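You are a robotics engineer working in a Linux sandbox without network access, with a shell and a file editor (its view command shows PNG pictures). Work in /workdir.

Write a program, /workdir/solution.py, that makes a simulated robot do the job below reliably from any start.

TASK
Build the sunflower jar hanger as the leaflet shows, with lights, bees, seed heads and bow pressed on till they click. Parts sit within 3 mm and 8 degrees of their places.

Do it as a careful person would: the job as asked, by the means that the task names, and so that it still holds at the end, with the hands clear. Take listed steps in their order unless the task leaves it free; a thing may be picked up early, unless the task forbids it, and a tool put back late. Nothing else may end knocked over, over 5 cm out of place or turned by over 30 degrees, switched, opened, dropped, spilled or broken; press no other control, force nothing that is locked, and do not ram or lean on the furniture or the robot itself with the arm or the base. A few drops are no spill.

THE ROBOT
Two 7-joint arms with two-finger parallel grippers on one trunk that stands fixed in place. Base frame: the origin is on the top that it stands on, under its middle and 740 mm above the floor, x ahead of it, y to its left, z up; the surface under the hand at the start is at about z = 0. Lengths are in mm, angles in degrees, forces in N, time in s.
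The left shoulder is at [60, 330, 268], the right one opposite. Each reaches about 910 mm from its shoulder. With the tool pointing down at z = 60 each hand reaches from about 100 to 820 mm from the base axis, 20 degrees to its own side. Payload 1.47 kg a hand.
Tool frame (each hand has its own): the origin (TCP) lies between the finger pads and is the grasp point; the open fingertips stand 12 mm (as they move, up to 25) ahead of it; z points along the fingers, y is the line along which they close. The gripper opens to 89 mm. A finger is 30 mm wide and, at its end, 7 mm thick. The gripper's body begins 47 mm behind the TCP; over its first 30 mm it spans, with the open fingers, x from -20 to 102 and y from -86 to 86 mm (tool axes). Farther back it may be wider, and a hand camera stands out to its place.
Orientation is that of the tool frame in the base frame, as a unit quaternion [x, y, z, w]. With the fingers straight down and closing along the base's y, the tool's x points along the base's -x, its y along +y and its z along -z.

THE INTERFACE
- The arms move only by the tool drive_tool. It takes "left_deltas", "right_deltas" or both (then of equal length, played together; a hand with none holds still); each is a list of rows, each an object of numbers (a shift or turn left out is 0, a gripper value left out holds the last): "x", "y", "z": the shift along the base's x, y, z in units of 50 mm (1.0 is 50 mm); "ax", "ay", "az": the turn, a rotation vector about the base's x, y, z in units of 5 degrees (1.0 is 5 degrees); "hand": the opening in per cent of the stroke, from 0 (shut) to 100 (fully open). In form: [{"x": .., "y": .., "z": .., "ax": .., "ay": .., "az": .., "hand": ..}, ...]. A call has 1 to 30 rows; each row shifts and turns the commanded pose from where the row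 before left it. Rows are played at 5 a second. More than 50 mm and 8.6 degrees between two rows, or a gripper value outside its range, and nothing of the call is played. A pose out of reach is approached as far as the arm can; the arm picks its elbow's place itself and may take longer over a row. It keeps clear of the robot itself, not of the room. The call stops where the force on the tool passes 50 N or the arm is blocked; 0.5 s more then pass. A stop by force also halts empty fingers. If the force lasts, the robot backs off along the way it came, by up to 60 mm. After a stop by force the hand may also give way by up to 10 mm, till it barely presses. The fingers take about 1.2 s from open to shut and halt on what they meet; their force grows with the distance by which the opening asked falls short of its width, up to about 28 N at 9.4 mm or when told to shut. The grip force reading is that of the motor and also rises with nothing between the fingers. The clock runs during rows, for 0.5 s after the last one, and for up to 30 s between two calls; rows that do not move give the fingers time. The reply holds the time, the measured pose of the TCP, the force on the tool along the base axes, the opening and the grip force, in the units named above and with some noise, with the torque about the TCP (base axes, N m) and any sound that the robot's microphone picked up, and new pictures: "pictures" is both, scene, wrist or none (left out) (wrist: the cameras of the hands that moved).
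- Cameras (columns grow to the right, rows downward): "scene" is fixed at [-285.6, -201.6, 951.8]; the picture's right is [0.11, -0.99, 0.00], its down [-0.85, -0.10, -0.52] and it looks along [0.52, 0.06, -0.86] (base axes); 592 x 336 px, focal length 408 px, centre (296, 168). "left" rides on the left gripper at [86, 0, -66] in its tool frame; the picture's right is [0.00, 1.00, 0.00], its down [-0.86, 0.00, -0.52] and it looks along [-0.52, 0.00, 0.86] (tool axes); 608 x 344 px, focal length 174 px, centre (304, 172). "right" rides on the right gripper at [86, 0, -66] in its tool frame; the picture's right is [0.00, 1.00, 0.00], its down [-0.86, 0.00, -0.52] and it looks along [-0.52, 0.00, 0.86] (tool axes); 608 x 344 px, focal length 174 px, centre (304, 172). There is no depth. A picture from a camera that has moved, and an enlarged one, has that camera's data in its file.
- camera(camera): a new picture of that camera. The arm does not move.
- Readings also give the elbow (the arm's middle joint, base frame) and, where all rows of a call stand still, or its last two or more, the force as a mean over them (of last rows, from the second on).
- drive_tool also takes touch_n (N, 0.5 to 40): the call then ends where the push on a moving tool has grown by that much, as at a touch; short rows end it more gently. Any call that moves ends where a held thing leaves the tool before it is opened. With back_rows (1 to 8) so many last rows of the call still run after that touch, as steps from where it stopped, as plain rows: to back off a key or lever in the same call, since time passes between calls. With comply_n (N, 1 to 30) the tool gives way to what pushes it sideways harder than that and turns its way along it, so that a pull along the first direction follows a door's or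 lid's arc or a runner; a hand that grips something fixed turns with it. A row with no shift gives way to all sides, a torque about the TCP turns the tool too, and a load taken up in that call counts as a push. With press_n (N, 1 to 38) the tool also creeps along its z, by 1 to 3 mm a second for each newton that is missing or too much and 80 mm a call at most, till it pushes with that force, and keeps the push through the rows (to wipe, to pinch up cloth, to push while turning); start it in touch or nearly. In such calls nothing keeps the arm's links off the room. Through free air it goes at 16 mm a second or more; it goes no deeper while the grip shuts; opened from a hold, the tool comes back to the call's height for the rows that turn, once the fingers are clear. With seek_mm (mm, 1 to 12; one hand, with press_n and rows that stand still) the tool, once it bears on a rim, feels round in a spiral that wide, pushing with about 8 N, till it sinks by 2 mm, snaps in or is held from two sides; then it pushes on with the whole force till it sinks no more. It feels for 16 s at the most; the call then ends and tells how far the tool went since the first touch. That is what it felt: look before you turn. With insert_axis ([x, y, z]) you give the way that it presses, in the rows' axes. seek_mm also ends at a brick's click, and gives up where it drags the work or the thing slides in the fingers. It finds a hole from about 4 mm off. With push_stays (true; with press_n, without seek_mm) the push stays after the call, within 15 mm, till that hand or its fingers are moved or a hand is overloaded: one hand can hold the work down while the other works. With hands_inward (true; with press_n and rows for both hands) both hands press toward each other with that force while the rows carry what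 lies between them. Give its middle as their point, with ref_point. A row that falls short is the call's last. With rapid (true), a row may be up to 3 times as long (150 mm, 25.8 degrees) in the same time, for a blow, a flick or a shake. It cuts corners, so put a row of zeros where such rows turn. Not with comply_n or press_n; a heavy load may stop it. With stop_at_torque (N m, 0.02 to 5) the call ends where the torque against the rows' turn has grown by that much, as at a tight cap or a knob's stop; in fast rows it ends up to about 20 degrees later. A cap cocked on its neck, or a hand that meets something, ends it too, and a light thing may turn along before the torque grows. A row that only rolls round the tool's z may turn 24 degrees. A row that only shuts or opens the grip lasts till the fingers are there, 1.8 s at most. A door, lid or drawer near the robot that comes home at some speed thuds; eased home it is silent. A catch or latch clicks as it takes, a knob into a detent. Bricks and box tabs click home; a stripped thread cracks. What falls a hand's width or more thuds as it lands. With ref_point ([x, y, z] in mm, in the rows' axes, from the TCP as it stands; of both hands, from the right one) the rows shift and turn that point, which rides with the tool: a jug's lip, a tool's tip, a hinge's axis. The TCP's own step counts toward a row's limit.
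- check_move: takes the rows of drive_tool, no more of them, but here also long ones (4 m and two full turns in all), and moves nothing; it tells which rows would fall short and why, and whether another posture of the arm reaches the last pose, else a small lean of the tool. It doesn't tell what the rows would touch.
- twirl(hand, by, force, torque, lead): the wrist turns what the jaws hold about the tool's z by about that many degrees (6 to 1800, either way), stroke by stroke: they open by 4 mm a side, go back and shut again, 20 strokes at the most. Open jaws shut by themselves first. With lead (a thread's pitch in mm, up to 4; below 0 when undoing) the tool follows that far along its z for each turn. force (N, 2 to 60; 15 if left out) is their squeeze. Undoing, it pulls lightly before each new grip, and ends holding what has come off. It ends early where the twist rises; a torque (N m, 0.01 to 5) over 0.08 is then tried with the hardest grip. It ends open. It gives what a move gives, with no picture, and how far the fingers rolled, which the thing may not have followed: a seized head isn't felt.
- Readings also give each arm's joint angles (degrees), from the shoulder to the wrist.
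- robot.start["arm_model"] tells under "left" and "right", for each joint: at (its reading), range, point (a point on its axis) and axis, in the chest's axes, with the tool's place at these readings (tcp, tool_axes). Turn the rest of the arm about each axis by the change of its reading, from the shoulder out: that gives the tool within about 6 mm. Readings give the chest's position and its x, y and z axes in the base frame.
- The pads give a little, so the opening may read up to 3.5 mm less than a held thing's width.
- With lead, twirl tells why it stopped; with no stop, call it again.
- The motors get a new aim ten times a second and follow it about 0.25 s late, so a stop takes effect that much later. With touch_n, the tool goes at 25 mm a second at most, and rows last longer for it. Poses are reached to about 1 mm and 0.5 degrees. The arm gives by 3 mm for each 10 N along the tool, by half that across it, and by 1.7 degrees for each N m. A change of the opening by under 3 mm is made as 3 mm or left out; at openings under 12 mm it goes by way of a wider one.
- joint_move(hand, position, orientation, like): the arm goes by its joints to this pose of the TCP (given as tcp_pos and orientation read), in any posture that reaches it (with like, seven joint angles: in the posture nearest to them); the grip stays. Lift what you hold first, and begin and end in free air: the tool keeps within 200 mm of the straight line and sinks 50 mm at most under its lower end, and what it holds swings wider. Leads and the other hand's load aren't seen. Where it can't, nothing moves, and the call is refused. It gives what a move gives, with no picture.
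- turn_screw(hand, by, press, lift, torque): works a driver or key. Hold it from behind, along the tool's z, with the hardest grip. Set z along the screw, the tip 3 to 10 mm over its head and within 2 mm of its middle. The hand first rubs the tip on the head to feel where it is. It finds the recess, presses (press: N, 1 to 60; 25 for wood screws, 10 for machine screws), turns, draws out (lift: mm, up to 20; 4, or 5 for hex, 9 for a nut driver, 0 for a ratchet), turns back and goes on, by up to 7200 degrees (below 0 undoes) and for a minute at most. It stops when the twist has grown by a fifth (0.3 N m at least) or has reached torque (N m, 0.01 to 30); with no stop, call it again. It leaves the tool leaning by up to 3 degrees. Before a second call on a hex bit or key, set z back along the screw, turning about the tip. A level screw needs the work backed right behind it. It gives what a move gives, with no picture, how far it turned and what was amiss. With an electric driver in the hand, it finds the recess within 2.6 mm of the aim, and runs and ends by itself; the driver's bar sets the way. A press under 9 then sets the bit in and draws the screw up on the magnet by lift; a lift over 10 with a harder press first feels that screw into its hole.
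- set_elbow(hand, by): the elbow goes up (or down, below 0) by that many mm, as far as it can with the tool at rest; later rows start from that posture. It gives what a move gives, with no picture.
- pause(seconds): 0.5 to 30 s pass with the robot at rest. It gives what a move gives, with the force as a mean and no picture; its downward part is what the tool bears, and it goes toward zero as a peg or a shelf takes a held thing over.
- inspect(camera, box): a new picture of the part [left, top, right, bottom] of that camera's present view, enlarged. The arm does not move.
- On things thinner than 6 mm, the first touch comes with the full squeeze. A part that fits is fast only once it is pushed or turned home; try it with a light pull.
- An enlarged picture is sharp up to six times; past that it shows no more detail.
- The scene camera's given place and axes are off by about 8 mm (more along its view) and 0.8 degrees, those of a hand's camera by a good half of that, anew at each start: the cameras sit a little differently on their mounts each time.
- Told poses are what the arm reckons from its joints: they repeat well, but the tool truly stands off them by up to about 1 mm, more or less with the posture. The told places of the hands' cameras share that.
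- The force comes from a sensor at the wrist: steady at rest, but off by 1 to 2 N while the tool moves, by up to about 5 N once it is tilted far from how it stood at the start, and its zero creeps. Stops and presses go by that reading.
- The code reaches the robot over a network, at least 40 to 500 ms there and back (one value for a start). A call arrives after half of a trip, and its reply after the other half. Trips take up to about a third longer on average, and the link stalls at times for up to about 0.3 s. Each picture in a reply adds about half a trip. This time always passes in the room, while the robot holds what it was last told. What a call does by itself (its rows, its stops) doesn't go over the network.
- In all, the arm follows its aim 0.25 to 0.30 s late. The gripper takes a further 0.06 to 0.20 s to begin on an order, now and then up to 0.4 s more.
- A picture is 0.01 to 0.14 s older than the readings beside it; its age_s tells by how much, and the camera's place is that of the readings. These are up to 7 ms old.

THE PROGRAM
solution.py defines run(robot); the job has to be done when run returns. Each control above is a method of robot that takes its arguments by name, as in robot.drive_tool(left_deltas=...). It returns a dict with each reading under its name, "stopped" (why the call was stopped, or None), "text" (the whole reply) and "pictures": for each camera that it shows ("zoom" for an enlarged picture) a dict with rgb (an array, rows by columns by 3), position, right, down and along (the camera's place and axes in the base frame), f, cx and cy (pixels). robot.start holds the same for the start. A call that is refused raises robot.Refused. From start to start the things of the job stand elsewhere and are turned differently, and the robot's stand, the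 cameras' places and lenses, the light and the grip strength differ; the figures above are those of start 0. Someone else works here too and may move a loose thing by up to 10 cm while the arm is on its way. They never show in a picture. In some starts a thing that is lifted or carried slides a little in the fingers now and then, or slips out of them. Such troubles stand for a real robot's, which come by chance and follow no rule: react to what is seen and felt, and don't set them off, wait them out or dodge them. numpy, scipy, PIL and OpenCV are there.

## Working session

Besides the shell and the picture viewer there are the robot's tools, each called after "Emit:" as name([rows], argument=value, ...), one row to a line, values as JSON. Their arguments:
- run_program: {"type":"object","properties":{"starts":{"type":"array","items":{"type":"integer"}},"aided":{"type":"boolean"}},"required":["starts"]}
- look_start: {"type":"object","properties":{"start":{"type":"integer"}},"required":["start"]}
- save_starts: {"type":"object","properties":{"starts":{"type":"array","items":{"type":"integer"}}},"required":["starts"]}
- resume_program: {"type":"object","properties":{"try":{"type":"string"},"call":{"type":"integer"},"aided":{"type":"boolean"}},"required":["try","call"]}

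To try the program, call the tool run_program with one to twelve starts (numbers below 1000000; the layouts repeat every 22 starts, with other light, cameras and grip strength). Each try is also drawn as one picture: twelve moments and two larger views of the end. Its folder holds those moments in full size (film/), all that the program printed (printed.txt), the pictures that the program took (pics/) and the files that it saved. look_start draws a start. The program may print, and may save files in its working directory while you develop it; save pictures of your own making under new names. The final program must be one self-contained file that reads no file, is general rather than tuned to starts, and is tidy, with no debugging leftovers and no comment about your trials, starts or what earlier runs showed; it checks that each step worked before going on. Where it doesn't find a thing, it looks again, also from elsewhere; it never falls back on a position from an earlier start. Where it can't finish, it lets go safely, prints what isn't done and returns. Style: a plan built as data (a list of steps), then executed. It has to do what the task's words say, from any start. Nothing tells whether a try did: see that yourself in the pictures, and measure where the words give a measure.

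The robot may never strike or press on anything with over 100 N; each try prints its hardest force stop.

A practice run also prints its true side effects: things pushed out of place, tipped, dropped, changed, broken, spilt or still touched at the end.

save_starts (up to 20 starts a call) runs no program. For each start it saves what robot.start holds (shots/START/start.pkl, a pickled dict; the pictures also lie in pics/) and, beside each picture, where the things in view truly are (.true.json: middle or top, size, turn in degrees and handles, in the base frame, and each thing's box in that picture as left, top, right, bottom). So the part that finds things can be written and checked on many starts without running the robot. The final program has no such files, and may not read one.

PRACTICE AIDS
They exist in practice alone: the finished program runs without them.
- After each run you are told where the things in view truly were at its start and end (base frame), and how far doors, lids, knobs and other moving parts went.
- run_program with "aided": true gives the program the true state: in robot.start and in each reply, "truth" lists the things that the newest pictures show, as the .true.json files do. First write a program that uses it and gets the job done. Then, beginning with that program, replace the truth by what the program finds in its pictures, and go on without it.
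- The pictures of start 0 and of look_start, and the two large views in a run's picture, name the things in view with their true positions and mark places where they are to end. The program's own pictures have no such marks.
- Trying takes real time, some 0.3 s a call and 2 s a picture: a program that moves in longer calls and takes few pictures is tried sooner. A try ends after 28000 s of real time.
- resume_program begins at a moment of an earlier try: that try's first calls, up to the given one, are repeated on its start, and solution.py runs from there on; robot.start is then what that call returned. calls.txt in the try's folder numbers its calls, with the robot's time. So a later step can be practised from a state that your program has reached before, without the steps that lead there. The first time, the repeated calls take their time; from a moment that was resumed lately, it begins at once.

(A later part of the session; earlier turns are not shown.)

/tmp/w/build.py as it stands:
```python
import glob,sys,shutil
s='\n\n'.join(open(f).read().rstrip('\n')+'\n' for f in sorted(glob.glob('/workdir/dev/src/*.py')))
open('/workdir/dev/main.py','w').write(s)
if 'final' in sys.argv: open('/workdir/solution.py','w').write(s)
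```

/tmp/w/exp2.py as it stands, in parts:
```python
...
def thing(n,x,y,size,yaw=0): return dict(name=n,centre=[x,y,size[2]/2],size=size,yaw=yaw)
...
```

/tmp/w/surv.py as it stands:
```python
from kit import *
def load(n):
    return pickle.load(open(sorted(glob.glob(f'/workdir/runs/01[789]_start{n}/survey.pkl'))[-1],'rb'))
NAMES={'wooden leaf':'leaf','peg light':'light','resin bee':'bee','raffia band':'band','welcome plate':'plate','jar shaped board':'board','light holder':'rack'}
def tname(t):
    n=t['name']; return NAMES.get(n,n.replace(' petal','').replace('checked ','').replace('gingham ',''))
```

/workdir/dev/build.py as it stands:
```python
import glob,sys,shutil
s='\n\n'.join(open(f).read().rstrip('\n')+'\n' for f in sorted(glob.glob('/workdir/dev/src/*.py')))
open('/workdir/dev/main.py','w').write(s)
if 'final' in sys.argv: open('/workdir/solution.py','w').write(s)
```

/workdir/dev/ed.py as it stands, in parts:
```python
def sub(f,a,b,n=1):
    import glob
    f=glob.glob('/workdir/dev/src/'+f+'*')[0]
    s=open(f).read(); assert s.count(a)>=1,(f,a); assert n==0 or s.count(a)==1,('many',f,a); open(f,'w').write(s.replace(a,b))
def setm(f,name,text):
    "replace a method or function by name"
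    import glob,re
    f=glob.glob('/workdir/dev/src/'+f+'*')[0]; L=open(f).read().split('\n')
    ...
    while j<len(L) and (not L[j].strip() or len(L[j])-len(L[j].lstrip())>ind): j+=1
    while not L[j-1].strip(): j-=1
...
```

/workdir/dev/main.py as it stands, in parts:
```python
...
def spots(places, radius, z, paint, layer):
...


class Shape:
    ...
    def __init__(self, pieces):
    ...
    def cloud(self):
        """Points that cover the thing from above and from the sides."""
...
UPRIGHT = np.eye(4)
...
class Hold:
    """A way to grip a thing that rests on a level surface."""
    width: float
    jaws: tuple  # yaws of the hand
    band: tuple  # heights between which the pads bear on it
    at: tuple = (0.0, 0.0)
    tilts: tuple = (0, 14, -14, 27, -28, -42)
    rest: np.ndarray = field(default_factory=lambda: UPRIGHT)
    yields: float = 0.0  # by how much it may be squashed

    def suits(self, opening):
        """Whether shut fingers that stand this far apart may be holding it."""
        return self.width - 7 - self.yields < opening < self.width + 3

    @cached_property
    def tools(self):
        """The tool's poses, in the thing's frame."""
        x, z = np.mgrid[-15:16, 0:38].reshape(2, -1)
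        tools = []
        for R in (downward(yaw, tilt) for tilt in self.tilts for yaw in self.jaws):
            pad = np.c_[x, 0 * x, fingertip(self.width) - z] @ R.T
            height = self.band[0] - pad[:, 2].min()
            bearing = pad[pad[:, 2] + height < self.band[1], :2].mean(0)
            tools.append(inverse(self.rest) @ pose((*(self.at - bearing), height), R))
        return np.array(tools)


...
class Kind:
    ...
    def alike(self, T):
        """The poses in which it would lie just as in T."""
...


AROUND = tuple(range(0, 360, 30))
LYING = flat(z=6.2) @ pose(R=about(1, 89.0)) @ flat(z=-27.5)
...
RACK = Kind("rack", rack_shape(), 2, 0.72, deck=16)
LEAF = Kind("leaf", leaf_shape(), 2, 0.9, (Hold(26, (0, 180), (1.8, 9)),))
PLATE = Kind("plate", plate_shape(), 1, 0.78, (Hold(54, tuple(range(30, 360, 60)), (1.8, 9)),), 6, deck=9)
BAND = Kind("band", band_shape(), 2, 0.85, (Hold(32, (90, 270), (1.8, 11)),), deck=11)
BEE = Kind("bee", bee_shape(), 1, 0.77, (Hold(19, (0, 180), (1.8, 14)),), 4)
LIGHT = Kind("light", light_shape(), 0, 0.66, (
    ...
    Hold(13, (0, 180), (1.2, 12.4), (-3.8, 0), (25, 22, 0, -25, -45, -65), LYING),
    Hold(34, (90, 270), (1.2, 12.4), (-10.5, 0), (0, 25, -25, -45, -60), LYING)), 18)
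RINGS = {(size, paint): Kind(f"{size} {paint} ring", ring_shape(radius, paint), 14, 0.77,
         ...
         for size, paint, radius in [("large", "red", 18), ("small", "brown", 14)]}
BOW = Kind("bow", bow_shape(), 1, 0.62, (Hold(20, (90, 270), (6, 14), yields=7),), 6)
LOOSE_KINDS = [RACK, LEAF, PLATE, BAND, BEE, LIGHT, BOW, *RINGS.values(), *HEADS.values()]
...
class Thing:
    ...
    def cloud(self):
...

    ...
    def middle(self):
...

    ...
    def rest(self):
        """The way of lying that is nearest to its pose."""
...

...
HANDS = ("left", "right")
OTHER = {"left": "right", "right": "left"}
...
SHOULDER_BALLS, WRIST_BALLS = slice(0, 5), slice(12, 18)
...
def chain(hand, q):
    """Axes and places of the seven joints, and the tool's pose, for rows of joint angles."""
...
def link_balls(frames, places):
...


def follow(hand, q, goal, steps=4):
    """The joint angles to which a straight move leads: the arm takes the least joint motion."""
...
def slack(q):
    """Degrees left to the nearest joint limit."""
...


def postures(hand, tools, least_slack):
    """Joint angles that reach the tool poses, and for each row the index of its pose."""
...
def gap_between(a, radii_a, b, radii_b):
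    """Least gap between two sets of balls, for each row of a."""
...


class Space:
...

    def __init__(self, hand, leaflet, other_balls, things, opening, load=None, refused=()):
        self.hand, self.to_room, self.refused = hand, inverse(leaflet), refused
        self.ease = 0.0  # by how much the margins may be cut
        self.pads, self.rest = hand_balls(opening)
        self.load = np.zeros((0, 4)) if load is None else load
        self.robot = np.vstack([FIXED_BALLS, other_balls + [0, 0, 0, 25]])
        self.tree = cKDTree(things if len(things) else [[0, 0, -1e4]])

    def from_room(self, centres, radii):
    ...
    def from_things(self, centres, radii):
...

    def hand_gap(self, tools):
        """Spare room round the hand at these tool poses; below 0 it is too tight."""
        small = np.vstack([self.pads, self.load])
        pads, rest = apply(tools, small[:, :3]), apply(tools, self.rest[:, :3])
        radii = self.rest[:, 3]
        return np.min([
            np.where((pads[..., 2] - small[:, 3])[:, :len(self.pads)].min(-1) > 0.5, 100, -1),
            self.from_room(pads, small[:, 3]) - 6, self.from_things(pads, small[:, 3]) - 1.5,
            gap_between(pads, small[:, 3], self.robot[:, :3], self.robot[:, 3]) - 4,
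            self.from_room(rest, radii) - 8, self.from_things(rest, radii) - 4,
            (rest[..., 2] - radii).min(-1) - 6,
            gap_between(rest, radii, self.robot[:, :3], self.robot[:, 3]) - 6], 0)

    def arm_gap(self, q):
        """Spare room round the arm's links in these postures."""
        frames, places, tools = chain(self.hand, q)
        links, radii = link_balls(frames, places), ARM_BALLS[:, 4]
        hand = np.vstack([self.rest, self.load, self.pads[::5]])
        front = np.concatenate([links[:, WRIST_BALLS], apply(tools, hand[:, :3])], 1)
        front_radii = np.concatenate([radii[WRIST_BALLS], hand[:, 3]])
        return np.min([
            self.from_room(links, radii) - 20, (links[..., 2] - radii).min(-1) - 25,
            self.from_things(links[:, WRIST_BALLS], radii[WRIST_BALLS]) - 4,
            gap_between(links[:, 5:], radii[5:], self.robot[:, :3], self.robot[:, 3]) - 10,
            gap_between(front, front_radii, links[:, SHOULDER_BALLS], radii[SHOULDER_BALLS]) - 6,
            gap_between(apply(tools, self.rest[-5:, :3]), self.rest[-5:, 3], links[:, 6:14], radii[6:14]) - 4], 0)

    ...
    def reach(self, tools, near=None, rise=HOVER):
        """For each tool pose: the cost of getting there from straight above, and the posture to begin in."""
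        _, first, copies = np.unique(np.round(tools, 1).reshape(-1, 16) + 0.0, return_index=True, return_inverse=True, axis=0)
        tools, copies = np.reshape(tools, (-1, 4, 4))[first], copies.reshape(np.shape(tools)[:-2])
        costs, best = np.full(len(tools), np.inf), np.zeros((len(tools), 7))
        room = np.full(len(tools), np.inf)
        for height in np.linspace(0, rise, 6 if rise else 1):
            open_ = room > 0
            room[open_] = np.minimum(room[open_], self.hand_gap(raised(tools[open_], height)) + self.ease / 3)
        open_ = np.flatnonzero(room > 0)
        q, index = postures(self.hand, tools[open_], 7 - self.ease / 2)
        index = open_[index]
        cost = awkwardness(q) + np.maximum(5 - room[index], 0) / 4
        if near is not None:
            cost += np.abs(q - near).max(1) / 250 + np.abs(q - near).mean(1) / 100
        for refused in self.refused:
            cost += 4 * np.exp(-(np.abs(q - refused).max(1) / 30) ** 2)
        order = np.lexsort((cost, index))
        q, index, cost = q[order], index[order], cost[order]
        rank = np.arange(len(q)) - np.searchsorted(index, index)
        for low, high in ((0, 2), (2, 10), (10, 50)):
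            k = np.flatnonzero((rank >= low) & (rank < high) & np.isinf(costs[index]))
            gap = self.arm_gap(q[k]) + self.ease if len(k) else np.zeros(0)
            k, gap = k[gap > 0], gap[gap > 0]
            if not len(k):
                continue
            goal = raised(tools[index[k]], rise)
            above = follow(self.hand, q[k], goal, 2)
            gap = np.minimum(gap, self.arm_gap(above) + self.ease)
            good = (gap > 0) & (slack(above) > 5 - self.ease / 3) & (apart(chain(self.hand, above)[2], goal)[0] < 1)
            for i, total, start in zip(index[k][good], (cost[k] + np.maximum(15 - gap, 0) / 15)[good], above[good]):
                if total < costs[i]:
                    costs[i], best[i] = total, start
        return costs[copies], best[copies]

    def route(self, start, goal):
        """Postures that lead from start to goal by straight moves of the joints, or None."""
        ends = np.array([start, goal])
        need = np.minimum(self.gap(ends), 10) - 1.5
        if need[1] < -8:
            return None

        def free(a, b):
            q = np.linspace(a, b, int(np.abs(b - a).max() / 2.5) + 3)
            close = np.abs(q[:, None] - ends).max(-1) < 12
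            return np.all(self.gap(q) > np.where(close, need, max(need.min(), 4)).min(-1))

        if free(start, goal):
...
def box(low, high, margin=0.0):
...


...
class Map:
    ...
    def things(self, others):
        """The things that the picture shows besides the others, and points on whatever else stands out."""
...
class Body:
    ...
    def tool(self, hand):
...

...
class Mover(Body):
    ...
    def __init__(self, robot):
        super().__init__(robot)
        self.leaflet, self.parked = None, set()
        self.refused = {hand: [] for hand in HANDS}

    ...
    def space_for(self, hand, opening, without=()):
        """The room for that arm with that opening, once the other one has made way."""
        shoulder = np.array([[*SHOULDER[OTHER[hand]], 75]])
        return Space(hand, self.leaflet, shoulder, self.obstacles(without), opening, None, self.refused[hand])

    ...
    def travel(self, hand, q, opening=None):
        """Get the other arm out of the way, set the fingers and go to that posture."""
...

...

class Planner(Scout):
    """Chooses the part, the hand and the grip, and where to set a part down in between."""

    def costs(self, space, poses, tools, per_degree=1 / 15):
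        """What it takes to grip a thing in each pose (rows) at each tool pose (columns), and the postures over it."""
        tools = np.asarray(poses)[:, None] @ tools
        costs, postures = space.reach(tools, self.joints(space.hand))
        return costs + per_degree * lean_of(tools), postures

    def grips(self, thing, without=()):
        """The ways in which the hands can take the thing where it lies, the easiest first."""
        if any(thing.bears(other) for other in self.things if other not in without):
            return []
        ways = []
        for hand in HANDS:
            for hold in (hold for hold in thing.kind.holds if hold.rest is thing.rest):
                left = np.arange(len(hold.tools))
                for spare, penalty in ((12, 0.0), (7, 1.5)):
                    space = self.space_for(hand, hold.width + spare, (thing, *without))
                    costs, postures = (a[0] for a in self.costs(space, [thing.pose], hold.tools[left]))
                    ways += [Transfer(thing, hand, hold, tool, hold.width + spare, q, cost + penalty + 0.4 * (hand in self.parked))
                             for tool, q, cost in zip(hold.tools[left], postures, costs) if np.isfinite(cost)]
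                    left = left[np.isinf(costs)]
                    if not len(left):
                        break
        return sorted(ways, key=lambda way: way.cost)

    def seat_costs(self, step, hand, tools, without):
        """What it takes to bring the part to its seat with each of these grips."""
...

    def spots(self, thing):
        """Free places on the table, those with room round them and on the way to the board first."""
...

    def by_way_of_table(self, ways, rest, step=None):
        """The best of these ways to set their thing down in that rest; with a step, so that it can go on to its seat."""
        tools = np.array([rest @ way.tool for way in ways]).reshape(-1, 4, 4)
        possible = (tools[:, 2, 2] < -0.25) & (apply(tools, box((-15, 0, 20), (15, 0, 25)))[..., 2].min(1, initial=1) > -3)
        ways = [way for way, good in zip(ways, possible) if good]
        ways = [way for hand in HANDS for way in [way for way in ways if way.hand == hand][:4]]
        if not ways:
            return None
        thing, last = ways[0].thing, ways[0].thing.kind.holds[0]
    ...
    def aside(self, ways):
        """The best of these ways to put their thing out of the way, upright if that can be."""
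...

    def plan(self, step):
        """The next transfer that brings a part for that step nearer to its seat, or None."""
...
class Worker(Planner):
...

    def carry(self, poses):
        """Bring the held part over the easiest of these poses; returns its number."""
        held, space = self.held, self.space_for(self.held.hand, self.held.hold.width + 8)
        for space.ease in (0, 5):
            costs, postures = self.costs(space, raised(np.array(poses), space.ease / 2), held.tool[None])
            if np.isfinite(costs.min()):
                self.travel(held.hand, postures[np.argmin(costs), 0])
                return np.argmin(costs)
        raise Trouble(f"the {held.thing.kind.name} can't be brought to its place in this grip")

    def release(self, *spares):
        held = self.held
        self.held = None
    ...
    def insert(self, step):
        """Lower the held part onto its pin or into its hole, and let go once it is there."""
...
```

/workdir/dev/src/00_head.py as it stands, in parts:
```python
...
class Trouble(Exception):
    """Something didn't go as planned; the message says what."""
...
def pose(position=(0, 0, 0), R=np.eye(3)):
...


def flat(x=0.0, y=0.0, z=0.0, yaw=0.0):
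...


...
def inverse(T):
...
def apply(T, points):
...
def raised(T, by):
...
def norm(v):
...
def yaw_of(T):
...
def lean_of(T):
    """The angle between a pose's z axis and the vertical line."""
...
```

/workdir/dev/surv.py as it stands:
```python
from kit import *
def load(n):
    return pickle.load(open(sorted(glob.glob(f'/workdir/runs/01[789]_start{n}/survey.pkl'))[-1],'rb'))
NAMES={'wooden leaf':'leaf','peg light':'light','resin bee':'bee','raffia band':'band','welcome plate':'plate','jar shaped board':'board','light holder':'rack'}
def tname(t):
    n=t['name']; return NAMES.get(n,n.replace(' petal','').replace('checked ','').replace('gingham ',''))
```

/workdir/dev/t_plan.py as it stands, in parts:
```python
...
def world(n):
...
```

```bash
cd /workdir/dev; export OMP_NUM_THREADS=1 OPENBLAS_NUM_THREADS=1; (python3 t_plan.py 0 1 2 3 4 5 6 7 8 9 10 > /tmp/p1.txt 2>&1 &  python3 t_plan.py 11 12 13 14 15 16 17 18 19 20 21 > /tmp/p2.txt 2>&1; wait); cat /tmp/p1.txt /tmp/p2.txt | sed -E 's/ [01]s//g; s/ +/ /g' | python3 -c "
import sys,re
for l in sys.stdin:
    p=l.strip().split('; '); h=' '.join(p[0].split(' ')[:2]); p[0]=' '.join(p[0].split(' ')[2:])
    print(h,'; '.join(x for x in p if '!!' in x or 'via' in x or re.search(r'c(9|1\d)\.',x)))"
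```

```text
0 10s bee 3: via(bee r c2.7 tilt0 [254. 129.]->[297. 147.]); bee 3: via(bee r c2.2 tilt0 [297. 147.]->[297. 147.]); bee 3: via(bee r c2.2 tilt0 [297. 147.]->[297. 147.]); bee 3: via(bee r c2.2 tilt0 [297. 147.]->[297. 147.]); !!bee 3 LOOP; light 3: via(light r c15.7 tilt22 [118. -87.]->[107. -87.]); light 4: via(light l c8.0 tilt25 [119. -60.]->[129. -66.]); !!light 5 NONE ([])
1 9s light 4: via(light l c7.8 tilt25 [503. 219.]->[509. 209.]); light 5: via(light l c1.9 tilt0 [480. 87.]->[463. 87.]); light 5: via(light l c1.9 tilt0 [480. 87.]->[463. 87.]); light 5: via(light l c1.9 tilt0 [480. 87.]->[463. 87.]); !!light 5 LOOP
2 10s welcome plate: via(light l c6.9 tilt25 [229. 128.]->[ 87. -127.]); light 4: via(light l c1.4 tilt0 [ 152. -177.]->[ 160. -164.]); light 4: via(light l c1.4 tilt0 [ 152. -177.]->[ 160. -164.]); light 4: via(light l c1.4 tilt0 [ 152. -177.]->[ 160. -164.]); !!light 4 LOOP; light 5: via(light l c1.4 tilt0 [ 152. -177.]->[ 160. -164.]); light 5: via(light l c1.4 tilt0 [ 152. -177.]->[ 160. -164.]); light 5: via(light l c1.4 tilt0 [ 152. -177.]->[ 160. -164.]); !!light 5 LOOP
3 9s light 4: via(light l c8.4 tilt25 [119. -62.]->[ 107. -125.]); light 5: via(light r c8.2 tilt25 [124. -71.]->[ 107. -125.])
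4 16s light 4: via(light r c7.8 tilt25 [ 119. -117.]->[ 145. -171.]); light 5: via(light r c8.3 tilt25 [137. -49.]->[ 145. -171.])
5 8s leaf 3 r c9.6 tilt27
6 9s leaf 3 r c9.2 tilt27; welcome plate: via(light r c4.3 tilt0 [558. 85.]->[170. 92.])
7 8s leaf 3 r c11.2 tilt42; welcome plate: via(light l c7.8 tilt25 [515. 277.]->[625. 205.]); !!bee 3 NONE ([[679.0, 88.0]]); light 5: via(light l c7.6 tilt25 [180. -34.]->[180. -44.])
8 8s 
9 8s 
10 8s bee 3 r c9.1 tilt28
11 20s light 4: via(light l c2.0 tilt0 [530. 100.]->[530. 117.]); light 4: via(light l c2.0 tilt0 [530. 100.]->[530. 117.]); light 4: via(light l c2.0 tilt0 [530. 100.]->[530. 117.]); !!light 4 LOOP; light 5: via(light l c2.0 tilt0 [530. 100.]->[530. 117.]); light 5: via(light l c2.0 tilt0 [530. 100.]->[530. 117.]); light 5: via(light l c2.0 tilt0 [530. 100.]->[530. 117.]); !!light 5 LOOP
12 8s 
13 9s !!leaf 3 NONE ([[142.0, -260.0]]); light 4: via(light l c7.3 tilt25 [487. 102.]->[498. 102.]); light 5: via(light l c1.9 tilt0 [547. 100.]->[500. 101.]); light 5: via(light l c7.4 tilt25 [517. 101.]->[557. 100.])
14 9s light 5: via(light l c1.7 tilt0 [ 128. -111.]->[128. -94.]); light 5: via(light l c1.7 tilt0 [ 128. -111.]->[128. -94.]); light 5: via(light l c1.7 tilt0 [ 128. -111.]->[128. -94.]); !!light 5 LOOP
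15 8s 
16 8s 
17 9s light 5: via(light r c8.2 tilt25 [279. 126.]->[274. 106.])
18 7s !!leaf 3 NONE ([[101.0, 31.0]]); welcome plate: via(light l c8.4 tilt25 [224. 523.]->[104. 577.]); bee 3: via(bee l c10.9 tilt0 [441. 572.]->[245. 65.])
19 10s light 5: via(light l c7.7 tilt25 [508. 85.]->[519. 85.])
20 8s light 5: via(light l c7.6 tilt25 [566. 297.]->[514. 137.])
21 11s light 4: via(light l c7.0 tilt25 [508. 85.]->[508. 74.]); light 5: via(light l c1.8 tilt0 [562. 115.]->[538. 102.]); light 5: via(light l c1.7 tilt0 [538. 85.]->[538. 102.]); light 5: via(light l c1.7 tilt0 [538. 85.]->[538. 102.]); !!light 5 LOOP
```

```bash
cd /workdir/dev; cat > t_why.py <<'E'
from t_plan import *
def terms(sp,T):
    small=sp.pads; pads,rest=apply(T,small[:,:3]),apply(T,sp.rest[:,:3]); r=sp.rest[:,3]
    return dict(proom=sp.from_room(pads,small[:,3])-6,pth=sp.from_things(pads,small[:,3])-1.5,prob=gap_between(pads,small[:,3],sp.robot[:,:3],sp.robot[:,3])-4,room=sp.from_room(rest,r)-8,th=sp.from_things(rest,r)-4,tab=(rest[...,2]-r).min(-1)-6,rob=gap_between(rest,r,sp.robot[:,:3],sp.robot[:,3])-6)
def aterms(sp,q):
    frames,places,tools=chain(sp.hand,q); links,radii=link_balls(frames,places),ARM_BALLS[:,4]; hand=np.vstack([sp.rest,sp.pads[::5]])
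    front=np.concatenate([links[:,WRIST_BALLS],apply(tools,hand[:,:3])],1); fr=np.concatenate([radii[WRIST_BALLS],hand[:,3]])
    return dict(room=sp.from_room(links,radii)-20,tab=(links[...,2]-radii).min(-1)-25,th=sp.from_things(links[:,WRIST_BALLS],radii[WRIST_BALLS])-4,rob=gap_between(links[:,5:],radii[5:],sp.robot[:,:3],sp.robot[:,3])-10,own=gap_between(front,fr,links[:,SHOULDER_BALLS],radii[SHOULDER_BALLS])-6,cam=gap_between(apply(tools,sp.rest[-5:,:3]),sp.rest[-5:,3],links[:,6:14],radii[6:14])-4)
def why(sp,T):
    T=T.reshape(-1,4,4); T=T[np.unique(np.round(T,1).reshape(-1,16),axis=0,return_index=True)[1]]; c=sp.reach(T)[0]
    if np.isfinite(c).any(): return f'ok {np.isfinite(c).sum()}/{len(T)} c{c.min():.1f}'
    t=terms(sp,T); k=list(t); m=np.array(list(t.values())); g=m.min(0); out=[]
    q,i=postures(sp.hand,T,7)
    if not len(q): return 'no IK'
    a=aterms(sp,q); am=np.array(list(a.values())); tot=np.minimum(am.min(0),g[i]); seen=set()
    for j in np.argsort(-tot):
        if i[j] in seen: continue
        seen.add(i[j]); out.append(f"[y{yaw_of(T[i[j]]):.0f} t{lean_of(T[i[j]]):.0f} hand {k[m[:,i[j]].argmin()]}{g[i[j]]:.0f} arm {list(a)[am[:,j].argmin()]}{am[:,j].min():.0f}]")
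        if len(out)==2: break
    return ' '.join(out)
for n in map(int,sys.argv[1:]):
    w=world(n)
    for step in PLAN:
        for k in range(4):
            tr=w.plan(step)
            if tr is None or k==3:
                print(n,step.name,'seat',apply(w.board.pose,step.seat[:3,3]).round(),'board yaw %.0f'%yaw_of(w.board.pose))
                for hand in HANDS:
                    H=step.kind.holds[0]; print('  seat',hand,why(w.space_for(hand,H.width+8),step.kind.alike(w.board.pose@step.seat)[:,None]@H.tools))
                    for t in [t for t in w.things if t.kind is step.kind][:1]:
                        H=[h for h in t.kind.holds if h.rest is t.rest][0]; print('  pick',hand,t.middle.round(),why(w.space_for(hand,H.width+7,(t,)),t.pose@H.tools))
                w.done.append(step); break
            w.things.remove(tr.thing)
            if tr.spot is None: w.done.append(step); break
            w.things.append(Thing(tr.thing.kind,tr.spot))
E
python3 t_why.py 0 1 2 7 11 13 14 18 21
```

```text
0 bee 3 seat [ 128. -270.   12.] board yaw -131
  seat left [y49 t27 hand pth5 arm rob20] [y-131 t42 hand rob-0 arm th21]
  pick left [297. 147.   7.] ok 11/12 c0.1
  seat right [y49 t27 hand pth5 arm th21] [y-131 t42 hand rob-0 arm cam14]
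  pick right [297. 147.   7.] ok 11/12 c0.0
0 light 5 seat [ 160. -215.    4.] board yaw -131
  seat left ok 29/72 c0.0
  seat right ok 32/72 c0.8
1 light 5 seat [ 193. -270.    4.] board yaw -94
  seat left ok 21/72 c0.0
  pick left [480.  87.   6.] ok 6/12 c0.0
  seat right ok 30/72 c0.9
  pick right [480.  87.   6.] ok 6/12 c0.0
2 light 4 seat [ 252. -172.    4.] board yaw -89
  seat left ok 62/72 c0.0
  pick left [520.  73.   6.] ok 5/12 c0.1
  seat right ok 64/72 c0.3
  pick right [520.  73.   6.] ok 5/12 c0.0
2 light 5 seat [ 251. -268.    4.] board yaw -89
  seat left ok 46/72 c0.0
  pick left [520.  73.   6.] ok 5/12 c0.1
  seat right ok 61/72 c0.2
  pick right [520.  73.   6.] ok 5/12 c0.0
7 bee 3 seat [ 272. -337.   12.] board yaw -90
  seat left ok 6/12 c0.1
  pick left [679.  88.   7.] [y88 t0 hand room-20 arm room-18] [y88 t14 hand room-21 arm room-22]
  seat right ok 12/12 c0.9
  pick right [679.  88.   7.] [y-92 t14 hand room-33 arm room-57] [y88 t14 hand room-26 arm room-57]
11 light 4 seat [ 199. -226.    4.] board yaw -89
  seat left ok 45/72 c0.0
  pick left [224. 249.   6.] ok 5/12 c0.6
  seat right ok 58/72 c0.5
  pick right [224. 249.   6.] ok 5/12 c0.1
11 light 5 seat [ 199. -322.    4.] board yaw -89
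  seat left ok 14/72 c0.0
  pick left [224. 249.   6.] ok 5/12 c0.6
  seat right ok 23/72 c0.9
  pick right [224. 249.   6.] ok 5/12 c0.1
13 leaf 3 seat [ 285. -234.   12.] board yaw -90
  seat left ok 9/12 c0.0
  pick left [ 142. -260.    5.] [y-66 t42 hand rob9 arm cam10] [y-66 t28 hand rob0 arm rob16]
  seat right ok 12/12 c0.7
  pick right [ 142. -260.    5.] [y-66 t42 hand rob9 arm rob8] [y-66 t28 hand rob0 arm own6]
13 light 5 seat [ 255. -272.    4.] board yaw -90
  seat left ok 46/72 c0.0
  pick left [557. 100.  17.] ok 51/72 c0.0
  seat right ok 60/72 c0.1
  pick right [557. 100.  17.] ok 39/72 c0.0
14 light 5 seat [ 253. -272.    4.] board yaw -89
  seat left ok 46/72 c0.0
  pick left [ 128. -111.    6.] ok 6/12 c0.0
  seat right ok 60/72 c0.2
  pick right [ 128. -111.    6.] ok 6/12 c0.3
18 leaf 3 seat [266. 321.  12.] board yaw -173
  seat left ok 9/12 c0.3
  pick left [101.  31.   5.] [y110 t42 hand rob-9 arm cam0] [y-70 t42 hand rob-16 arm own-13]
  seat right ok 2/12 c1.2
  pick right [101.  31.   5.] [y110 t42 hand rob-9 arm th21] [y-70 t28 hand rob-20 arm rob-8]
21 light 5 seat [ 267. -289.    4.] board yaw -90
  seat left ok 40/72 c0.0
  pick left [538.  85.   6.] ok 8/12 c0.0
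  seat right ok 62/72 c0.1
  pick right [538.  85.   6.] ok 6/12 c0.0
```

```bash
cd /workdir/dev; cat > /tmp/t.py <<'E'
import sys; sys.path.insert(0,'/workdir/dev'); sys.argv=sys.argv[:1]
from t_why import *
w=world(0); w.done=PLAN[:7]; step=PLAN[7]
w2=world(13); t=[t for t in w2.things if norm(t.middle[:2]-[142,-260])<9][0]
for ww,T,op,wo in((w,(w.board.pose@step.seat)@BEE.holds[0].tools,27,()),(w2,t.pose@LEAF.holds[0].tools,33,(t,))):
  for hand in HANDS:
    sp=ww.space_for(hand,op,wo)
    for Ti in T:
        g=[sp.hand_gap(raised(Ti,z)[None])[0] for z in (0,30,60)]
        if g[0]<-12: continue
        q,i=postures(hand,Ti[None],7)
        if not len(q): print(hand,'y%.0f t%.0f'%(yaw_of(Ti),lean_of(Ti)),np.round(g),'noIK'); continue
        ab=follow(hand,q,raised(Ti,60)[None].repeat(len(q),0),2); tot=np.minimum(sp.arm_gap(q),sp.arm_gap(ab)); j=np.argmax(np.minimum(tot,slack(ab)-5))
        print(hand,'y%.0f t%.0f'%(yaw_of(Ti),lean_of(Ti)),np.round(g),'arm',sp.arm_gap(q[j:j+1]).round(),sp.arm_gap(ab[j:j+1]).round(),'slack',slack(q[j]).round(),slack(ab[j]).round())
E
python3 /tmp/t.py
```

```text
left y49 t14 [ -4. -10. -29.] arm [-13.] [-15.] slack 19.0 21.0
left y49 t27 [ 5. 10. -6.] arm [21.] [21.] slack 39.0 36.0
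left y-131 t42 [ -0. -18. -35.] arm [21.] [21.] slack 31.0 29.0
right y49 t14 [-4. -3. -9.] arm [-23.] [-31.] slack 15.0 17.0
right y49 t27 [ 5. 11. 11.] arm [4.] [-11.] slack 10.0 6.0
right y-131 t42 [-0. -5. -2.] arm [21.] [-18.] slack 13.0 17.0
left y114 t14 [ -8. -14. -22.] arm [-22.] [-28.] slack 49.0 44.0
left y-66 t14 [ -8. -14. -23.] arm [-22.] [-28.] slack 73.0 73.0
left y114 t27 [-0. -4. -3.] arm [13.] [1.] slack 67.0 62.0
left y-66 t28 [  0.  -3. -11.] arm [16.] [4.] slack 66.0 63.0
left y-66 t42 [  9.   6. -11.] arm [21.] [21.] slack 37.0 54.0
right y114 t14 [ -8. -12. -11.] arm [-35.] [-34.] slack 12.0 14.0
right y-66 t14 [ -8. -12. -11.] arm [-35.] [-33.] slack 12.0 12.0
right y114 t27 [-0. -4. -3.] arm [-6.] [-10.] slack 14.0 15.0
right y-66 t28 [ 0. -3. -2.] arm [21.] [17.] slack 21.0 12.0
right y-66 t42 [ 9.  8. 11.] arm [-2.] [-7.] slack 17.0 16.0
```

```bash
cd /workdir; python3 - <<'E'
import sys; sys.path.insert(0,'dev')
from ed import *
# --- space: ease
sub('30','''    def __init__(self, hand, leaflet, other_balls, things, opening, load=None, refused=()):
        self.hand, self.to_room, self.refused = hand, inverse(leaflet), refused
        self.ease = 0.0  # by how much the margins may be cut
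''','''    def __init__(self, hand, leaflet, other_balls, things, opening, load=None, refused=(), ease=0.0):
        self.hand, self.to_room, self.refused = hand, inverse(leaflet), refused
        self.ease = ease  # share of the margins that may be used up
''')
sub('30','other_balls + [0, 0, 0, 25]','other_balls + [0, 0, 0, 18]')
sub('30','''            self.from_room(pads, small[:, 3]) - 6, self.from_things(pads, small[:, 3]) - 1.5,
            gap_between(pads, small[:, 3], self.robot[:, :3], self.robot[:, 3]) - 4,
            self.from_room(rest, radii) - 8, self.from_things(rest, radii) - 4,
            (rest[..., 2] - radii).min(-1) - 6,
            gap_between(rest, radii, self.robot[:, :3], self.robot[:, 3]) - 6], 0)''','''            self.from_room(pads, small[:, 3]) - 6 + 2 * self.ease,
            self.from_things(pads, small[:, 3]) - 1.5 + self.ease,
            gap_between(pads, small[:, 3], self.robot[:, :3], self.robot[:, 3]) - 4 + 6 * self.ease,
            self.from_room(rest, radii) - 8 + 4 * self.ease,
            self.from_things(rest, radii) - 4 + 2.5 * self.ease,
            (rest[..., 2] - radii).min(-1) - 6 + 3 * self.ease,
            gap_between(rest, radii, self.robot[:, :3], self.robot[:, 3]) - 6 + 11 * self.ease], 0)''')
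sub('30','''            self.from_room(links, radii) - 20, (links[..., 2] - radii).min(-1) - 25,
            self.from_things(links[:, WRIST_BALLS], radii[WRIST_BALLS]) - 4,
            gap_between(links[:, 5:], radii[5:], self.robot[:, :3], self.robot[:, 3]) - 10,
            gap_between(front, front_radii, links[:, SHOULDER_BALLS], radii[SHOULDER_BALLS]) - 6,
            gap_between(apply(tools, self.rest[-5:, :3]), self.rest[-5:, 3], links[:, 6:14], radii[6:14]) - 4], 0)''','''            self.from_room(links, radii) - 20, (links[..., 2] - radii).min(-1) - 25,
            self.from_things(links[:, WRIST_BALLS], radii[WRIST_BALLS]) - 4 - 7 * self.ease,
            gap_between(links[:, 5:], radii[5:], self.robot[:, :3], self.robot[:, 3]) - 10,
            gap_between(front, front_radii, links[:, SHOULDER_BALLS], radii[SHOULDER_BALLS]) - 6,
            gap_between(apply(tools, self.rest[-5:, :3]), self.rest[-5:, 3], links[:, 6:14], radii[6:14]) - 4], 0) + 10 * self.ease''')
sub('30','self.hand_gap(raised(tools[open_], height)) + self.ease / 3)','self.hand_gap(raised(tools[open_], height)))')
sub('30','7 - self.ease / 2)','7 - 3 * self.ease)')
sub('30','gap = self.arm_gap(q[k]) + self.ease if','gap = self.arm_gap(q[k]) if')
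sub('30','self.arm_gap(above) + self.ease)','self.arm_gap(above))')
sub('30','5 - self.ease / 3)','5 - 2 * self.ease)')
sub('30','if need[1] < -8:','if need[1] < -16:')
sub('70','''        self.leaflet, self.parked = None, set()''','''        self.leaflet, self.parked, self.ease = None, set(), 0.0''')
sub('70','SHOULDER[OTHER[hand]], 75]])','SHOULDER[OTHER[hand]], 70]])')
sub('70','opening, None, self.refused[hand])','opening, None, self.refused[hand], self.ease)')
# --- holds
sub('10','''    yields: float = 0.0  # by how much it may be squashed
''','''    yields: float = 0.0  # by how much it may be squashed
    cost: float = 0.0
''')
sub('10','''(Hold(26, (0, 180), (1.8, 9)),))''','''(Hold(26, (0, 180), (1.8, 9)), Hold(60, (90, 270), (1.8, 9), cost=4)))''')
sub('10','''(Hold(19, (0, 180), (1.8, 14)),), 4)''','''(Hold(19, (0, 180), (1.8, 14)), Hold(32, (90, 270), (1.8, 9), cost=4)), 4)''')
sub('10','''(Hold(20, (90, 270), (6, 14), yields=7),), 6)''','''(
    Hold(20, (90, 270), (6, 14), yields=7), Hold(58, (0, 180), (4, 12), (-4, 0), yields=10, cost=4)), 6)''')
sub('10','(0, 25, -25, -45, -60), LYING)','(0, 25, -25, -45, -60), LYING, cost=2)')
sub('80','cost + penalty + 0.4 * (hand in self.parked))','cost + extra)')
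sub('80','''                    space = self.space_for(hand, hold.width + spare, (thing, *without))
''','''                    space = self.space_for(hand, hold.width + spare, (thing, *without))
                    extra = penalty + hold.cost + 0.4 * (hand in self.parked)
''')
setm('80','by_way_of_table','''
    def grips_to_seat(self, step, thing):
        """For each hand the best few grips in which it can bring the thing to its seat: (room, tools, costs)."""
        hold, onward = thing.kind.holds[0], []
        for hand in HANDS:
            costs = self.seat_costs(step, hand, hold.tools, (thing,))
            best = np.argsort(costs)[:min(4, np.isfinite(costs).sum())]
            onward += [(self.space_for(hand, hold.width + 12, (thing,)), hold.tools[best], costs[best])] * (len(best) > 0)
        return onward

    def grips_to_stand(self, thing):
        """For each hand the grips in which it can stand the lying thing up: (room, tools, costs)."""
        hold = next(hold for hold in thing.kind.holds if hold.rest is thing.rest)
        tools = hold.tools[can_set_down(hold.tools)]
        return [(self.space_for(hand, hold.width + 12, (thing,)), tools, lean_of(thing.rest @ tools) / 15) for hand in HANDS]

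    def by_way_of_table(self, ways, rest, onward=None):
        """The best of these ways to set their thing down in that rest, where one of the onward grips can take it."""
        ways = [way for way in ways if can_set_down(rest @ way.tool[None])[0]]
        ways = [way for hand in HANDS for way in [way for way in ways if way.hand == hand][:4]]
        if not ways or onward == []:
            return None
        thing, found = ways[0].thing, []
        spaces = [self.space_for(way.hand, way.hold.width + 12, (thing,)) for way in ways]
        for spot, spot_cost in self.spots(thing):
            poses = np.array([flat(*spot, yaw) @ rest for yaw in AROUND])
            after = 0.0 if onward is None else np.min(
                [(self.costs(space, poses, tools)[0] + costs).min(1) for space, tools, costs in onward], 0)
            if np.isinf(np.min(after)):
                continue
            totals = np.array([way.cost + spot_cost + after + self.costs(space, poses, way.tool[None], 1 / 40)[0][:, 0]
                               for way, space in zip(ways, spaces)])
            k, turn = np.unravel_index(np.argmin(totals), totals.shape)
            if np.isfinite(totals[k, turn]):
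                found.append(replace(ways[k], cost=totals[k, turn], spot=poses[turn]))
            if len(found) == 4:
                break
        return min(found, key=lambda way: way.cost, default=None)
''')
setm('80','plan','''
    def straight_to_seat(self, step, ways):
        """The best of these ways that goes on to the seat in the same grip, or None."""
        found = []
        for hand in HANDS:
            some = [way for way in ways if way.hand == hand and way.hold is step.kind.holds[0]]
            costs = self.seat_costs(step, hand, np.array([way.tool for way in some]), (some[0].thing,)) if some else ()
            found += [replace(way, cost=way.cost + cost) for way, cost in zip(some, costs) if np.isfinite(cost)]
        return min(found, key=lambda way: way.cost, default=None)

    def transfers(self, step):
        """Transfers that bring a part for that step nearer to its seat, the best sort first; None where there is none."""
        near_seat = cKDTree(Thing(step.kind, self.board.pose @ step.seat).cloud[:, :2])
        for other in self.things:
            if other.kind is not step.kind and near_seat.query(other.cloud[:, :2])[0].min() < 3:
                yield self.aside(self.grips(other))
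        parts = [thing for thing in self.things if thing.kind is step.kind]
        free = sorted(filter(None, map(self.grips, parts)), key=lambda ways: ways[0].cost)
        yield min(filter(None, (self.straight_to_seat(step, ways) for ways in free)), key=lambda way: way.cost, default=None)
        for ways in free:
            yield self.by_way_of_table(ways, UPRIGHT, self.grips_to_seat(step, ways[0].thing))
        for ways in (ways for ways in free if ways[0].hold.rest is not UPRIGHT):
            yield self.by_way_of_table(ways, UPRIGHT)
            yield self.by_way_of_table(ways, ways[0].hold.rest, self.grips_to_stand(ways[0].thing))
        for thing in (thing for thing in parts if all(ways[0].thing is not thing for ways in free)):
            for other in sorted(self.things, key=lambda other: norm(other.middle - thing.middle))[1:4]:
                if self.grips(thing, (other,)):
                    yield self.aside(self.grips(other))

    def plan(self, step):
        """The next transfer for that step, with full margins if that can be; None if there is none."""
        for self.ease in (0.0, 1.0):
            for transfer in filter(None, self.transfers(step)):
                return transfer
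        self.ease = 0.0
''')
sub('80','''class Planner(Scout):''','''def can_set_down(tools):
    """Whether the tools, given over a level surface, point down enough and keep the fingers off it."""
    return (tools[:, 2, 2] < -0.25) & (apply(tools, box((-15, 0, 20), (15, 0, 25)))[..., 2].min(1) > -3)


class Planner(Scout):''')
setm('90','carry','''
    def carry(self, poses):
        """Bring the held part over the easiest of these poses; returns its number."""
        held = self.held
        for self.ease in (0.0, 0.6, 1.3):
            space = self.space_for(held.hand, held.hold.width + 8)
            costs, postures = self.costs(space, raised(np.array(poses), 2 * self.ease), held.tool[None])
            if np.isfinite(costs.min()):
                self.travel(held.hand, postures[np.argmin(costs), 0])
                return np.argmin(costs)
        raise Trouble(f"the {held.thing.kind.name} can't be brought to its place in this grip")
''')
E
python3 dev/build.py; cat > dev/allplan.sh <<'E'
cd /workdir/dev; export OMP_NUM_THREADS=1 OPENBLAS_NUM_THREADS=1; (python3 t_plan.py 0 1 2 3 4 5 6 7 8 9 10 > /tmp/p1.txt 2>&1 &  python3 t_plan.py 11 12 13 14 15 16 17 18 19 20 21 > /tmp/p2.txt 2>&1; wait); cat /tmp/p1.txt /tmp/p2.txt | sed -E 's/ [01]s//g; s/ +/ /g' | python3 -c "
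import sys,re
for l in sys.stdin:
    p=l.strip().split('; '); h=' '.join(p[0].split(' ')[:2]); p[0]=' '.join(p[0].split(' ')[2:])
    print(h,'; '.join(x for x in p if '!!' in x or 'EASE' in x or 'rror' in x or 'via' in x and not x.startswith('light') or re.search(r'c(1\d)\.',x)))"
E
sed -i "s/            w.things.remove(tr.thing)/            w.things.remove(tr.thing); w.ease and out.append(f'EASE {step.name} c{tr.cost:.1f}')/" dev/t_plan.py; bash dev/allplan.sh
```

```text
0 9s !!light 5 NONE ([])
1 11s light 5: via(light l c10.1 tilt25 [525. 155.]->[515. 149.])
2 10s welcome plate: via(light l c6.9 tilt25 [229. 128.]->[ 87. -127.])
3 10s 
4 17s 
5 8s 
6 9s welcome plate: via(light l c5.2 tilt25 [558. 85.]->[576. 233.])
7 9s leaf 3 r c11.2 tilt42; welcome plate: via(light l c7.8 tilt25 [515. 277.]->[625. 205.]); !!bee 3 NONE ([[679.0, 88.0]])
8 8s 
9 9s 
10 8s 
11 14s light 5: via(light l c10.9 tilt25 [189. 29.]->[140. -31.])
12 8s 
13 10s leaf 3 l c10.8 tilt42
14 9s 
15 8s 
16 8s 
17 10s 
18 8s leaf 3: via(leaf r c10.9 tilt27 [101. 31.]->[244. 35.]); welcome plate: via(light l c8.4 tilt25 [224. 523.]->[104. 577.]); bee 3: via(bee l c10.6 tilt0 [441. 572.]->[245. 65.])
19 12s 
20 8s 
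21 10s 
```

```bash
cd /workdir; ls; wc -l dev/src/*.py; cat dev/wrapper.py; cat dev/src/00_head.py dev/src/95_run.py
```

```text
dev
pics
runs
shots
solution.py
start0
v
  114 dev/src/00_head.py
  287 dev/src/10_shapes.py
  122 dev/src/20_arm.py
  166 dev/src/30_space.py
  183 dev/src/40_picture.py
   99 dev/src/45_fit.py
  148 dev/src/50_finding.py
  126 dev/src/60_body.py
   87 dev/src/70_mover.py
  152 dev/src/75_scout.py
  150 dev/src/80_planner.py
  249 dev/src/90_worker.py
   28 dev/src/95_run.py
 1911 total
import sys; sys.path.insert(0,'/workdir/dev')
import dbg
def run(robot): dbg.instrument(robot)
"""Build the sunflower jar hanger as the leaflet shows.

Lengths are in mm, angles in degrees; poses are 4 x 4 matrices in the base frame.
"""
import heapq
from dataclasses import dataclass, field, replace
from functools import cached_property

import cv2
import numpy as np
from scipy.optimize import minimize
from scipy.spatial import ConvexHull, cKDTree
from scipy.spatial.transform import Rotation


class Trouble(Exception):
    """Something didn't go as planned; the message says what."""


class Dropped(Trouble):
    """What a hand held is no longer in it."""


class Refusal(Trouble):
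    """The robot wouldn't carry out a call."""


# ---------------------------------------------------------------- geometry

UP = np.array([0.0, 0.0, 1.0])


def about(axis, degrees):
    """Rotation matrices about the x, y or z axis (0, 1, 2)."""
    angle = np.radians(degrees)
    i, j = (axis + 1) % 3, (axis + 2) % 3
    R = np.zeros(np.shape(angle) + (3, 3))
    R[..., axis, axis] = 1
    R[..., i, i] = R[..., j, j] = np.cos(angle)
    R[..., j, i] = np.sin(angle)
    R[..., i, j] = -R[..., j, i]
    return R


def pose(position=(0, 0, 0), R=np.eye(3)):
    T = np.eye(4)
    T[:3, :3], T[:3, 3] = R, position
    return T


def flat(x=0.0, y=0.0, z=0.0, yaw=0.0):
    return pose((x, y, z), about(2, yaw))


def twist(v):
    """The pose of a shift v[:3] and a rotation vector v[3:]."""
    return pose(v[:3], Rotation.from_rotvec(v[3:], degrees=True).as_matrix())


def inverse(T):
    return np.linalg.inv(T)


def apply(T, points):
    return np.asarray(points, float) @ np.swapaxes(T[..., :3, :3], -1, -2) + (
        T[:3, 3] if T.ndim == 2 else T[..., None, :3, 3])


def raised(T, by):
    return flat(z=by) @ T


def difference(A, B):
    """Shift and rotation vector that lead from A to B, in the base's axes."""
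    turn = B[..., :3, :3] @ np.swapaxes(A[..., :3, :3], -1, -2)
    return np.concatenate([B[..., :3, 3] - A[..., :3, 3],
                           Rotation.from_matrix(turn).as_rotvec(degrees=True)], -1)


def apart(A, B):
    """Distance and angle between two poses."""
    d = difference(A, B)
    return norm(d[..., :3]), norm(d[..., 3:])


def norm(v):
    return np.linalg.norm(v, axis=-1)


def unit(v):
    return v / np.maximum(norm(v), 1e-9)[..., None]


def wrap(degrees, period=360.0):
    return (degrees + period / 2) % period - period / 2


def yaw_of(T):
    return np.degrees(np.arctan2(T[1, 0], T[0, 0]))


def levelled(T):
    """The nearest pose that stands upright on the table."""
    return flat(*T[:2, 3], 0, yaw_of(T))


def lean_of(T):
    """The angle between a pose's z axis and the vertical line."""
    return np.degrees(np.arccos(np.minimum(np.abs(T[..., 2, 2]), 1)))


def downward(yaw, tilt=0.0):
    """Tool axes with the camera facing along yaw and the fingers leaning that way by tilt."""
    return about(2, yaw) @ about(1, 180.0 - tilt)
# ---------------------------------------------------------------- the job, in the leaflet's order

PLAN = [
    *(Step(f"leaf {n}", LEAF, flat(x, y, BOARD_TOP, yaw), 8.8) for n, (x, y, yaw) in enumerate(LEAF_PLACES, 1)),
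    Step("welcome plate", PLATE, flat(-82, -52, BOARD_TOP), 8.7),
    Step("raffia band", BAND, flat(-139, 0, BOARD_TOP), 17),
    *(Step(f"bee {n}", BEE, flat(*at, BOARD_TOP), 5.3, True) for n, at in enumerate(BEE_PINS, 1)),
    *(Step(f"light {n}", LIGHT, flat(*at, 4), 8, True) for n, at in enumerate(LIGHT_HOLES, 1)),
    *(Step(f"{size} orange ring", RINGS[size, "orange"], flat(*at, 22), 31) for size, at in POSTS.items()),
    *(Step(f"{size} yellow ring", RINGS[size, "yellow"], flat(*at, 34, 180 / 14), 19) for size, at in POSTS.items()),
    *(Step(HEADS[size].name, HEADS[size], flat(*at, 46), 7, True) for size, at in POSTS.items()),
    Step("bow", BOW, flat(*BAND_PINS[0], 23), 6, True),
]


def run(robot):
    worker = Worker(robot)
    try:
        worker.get_bearings()
        for step in PLAN:
            worker.carry_out(step)
    except Trouble as trouble:
        print(f"Stopped: {trouble}.")
    for hand in HANDS:
        worker.rise(hand)
        worker.park(hand)
    missing = [step.name for step in PLAN if step not in worker.done]
    print("Not done: " + ", ".join(missing) if missing else "The jar hanger is built.")
```

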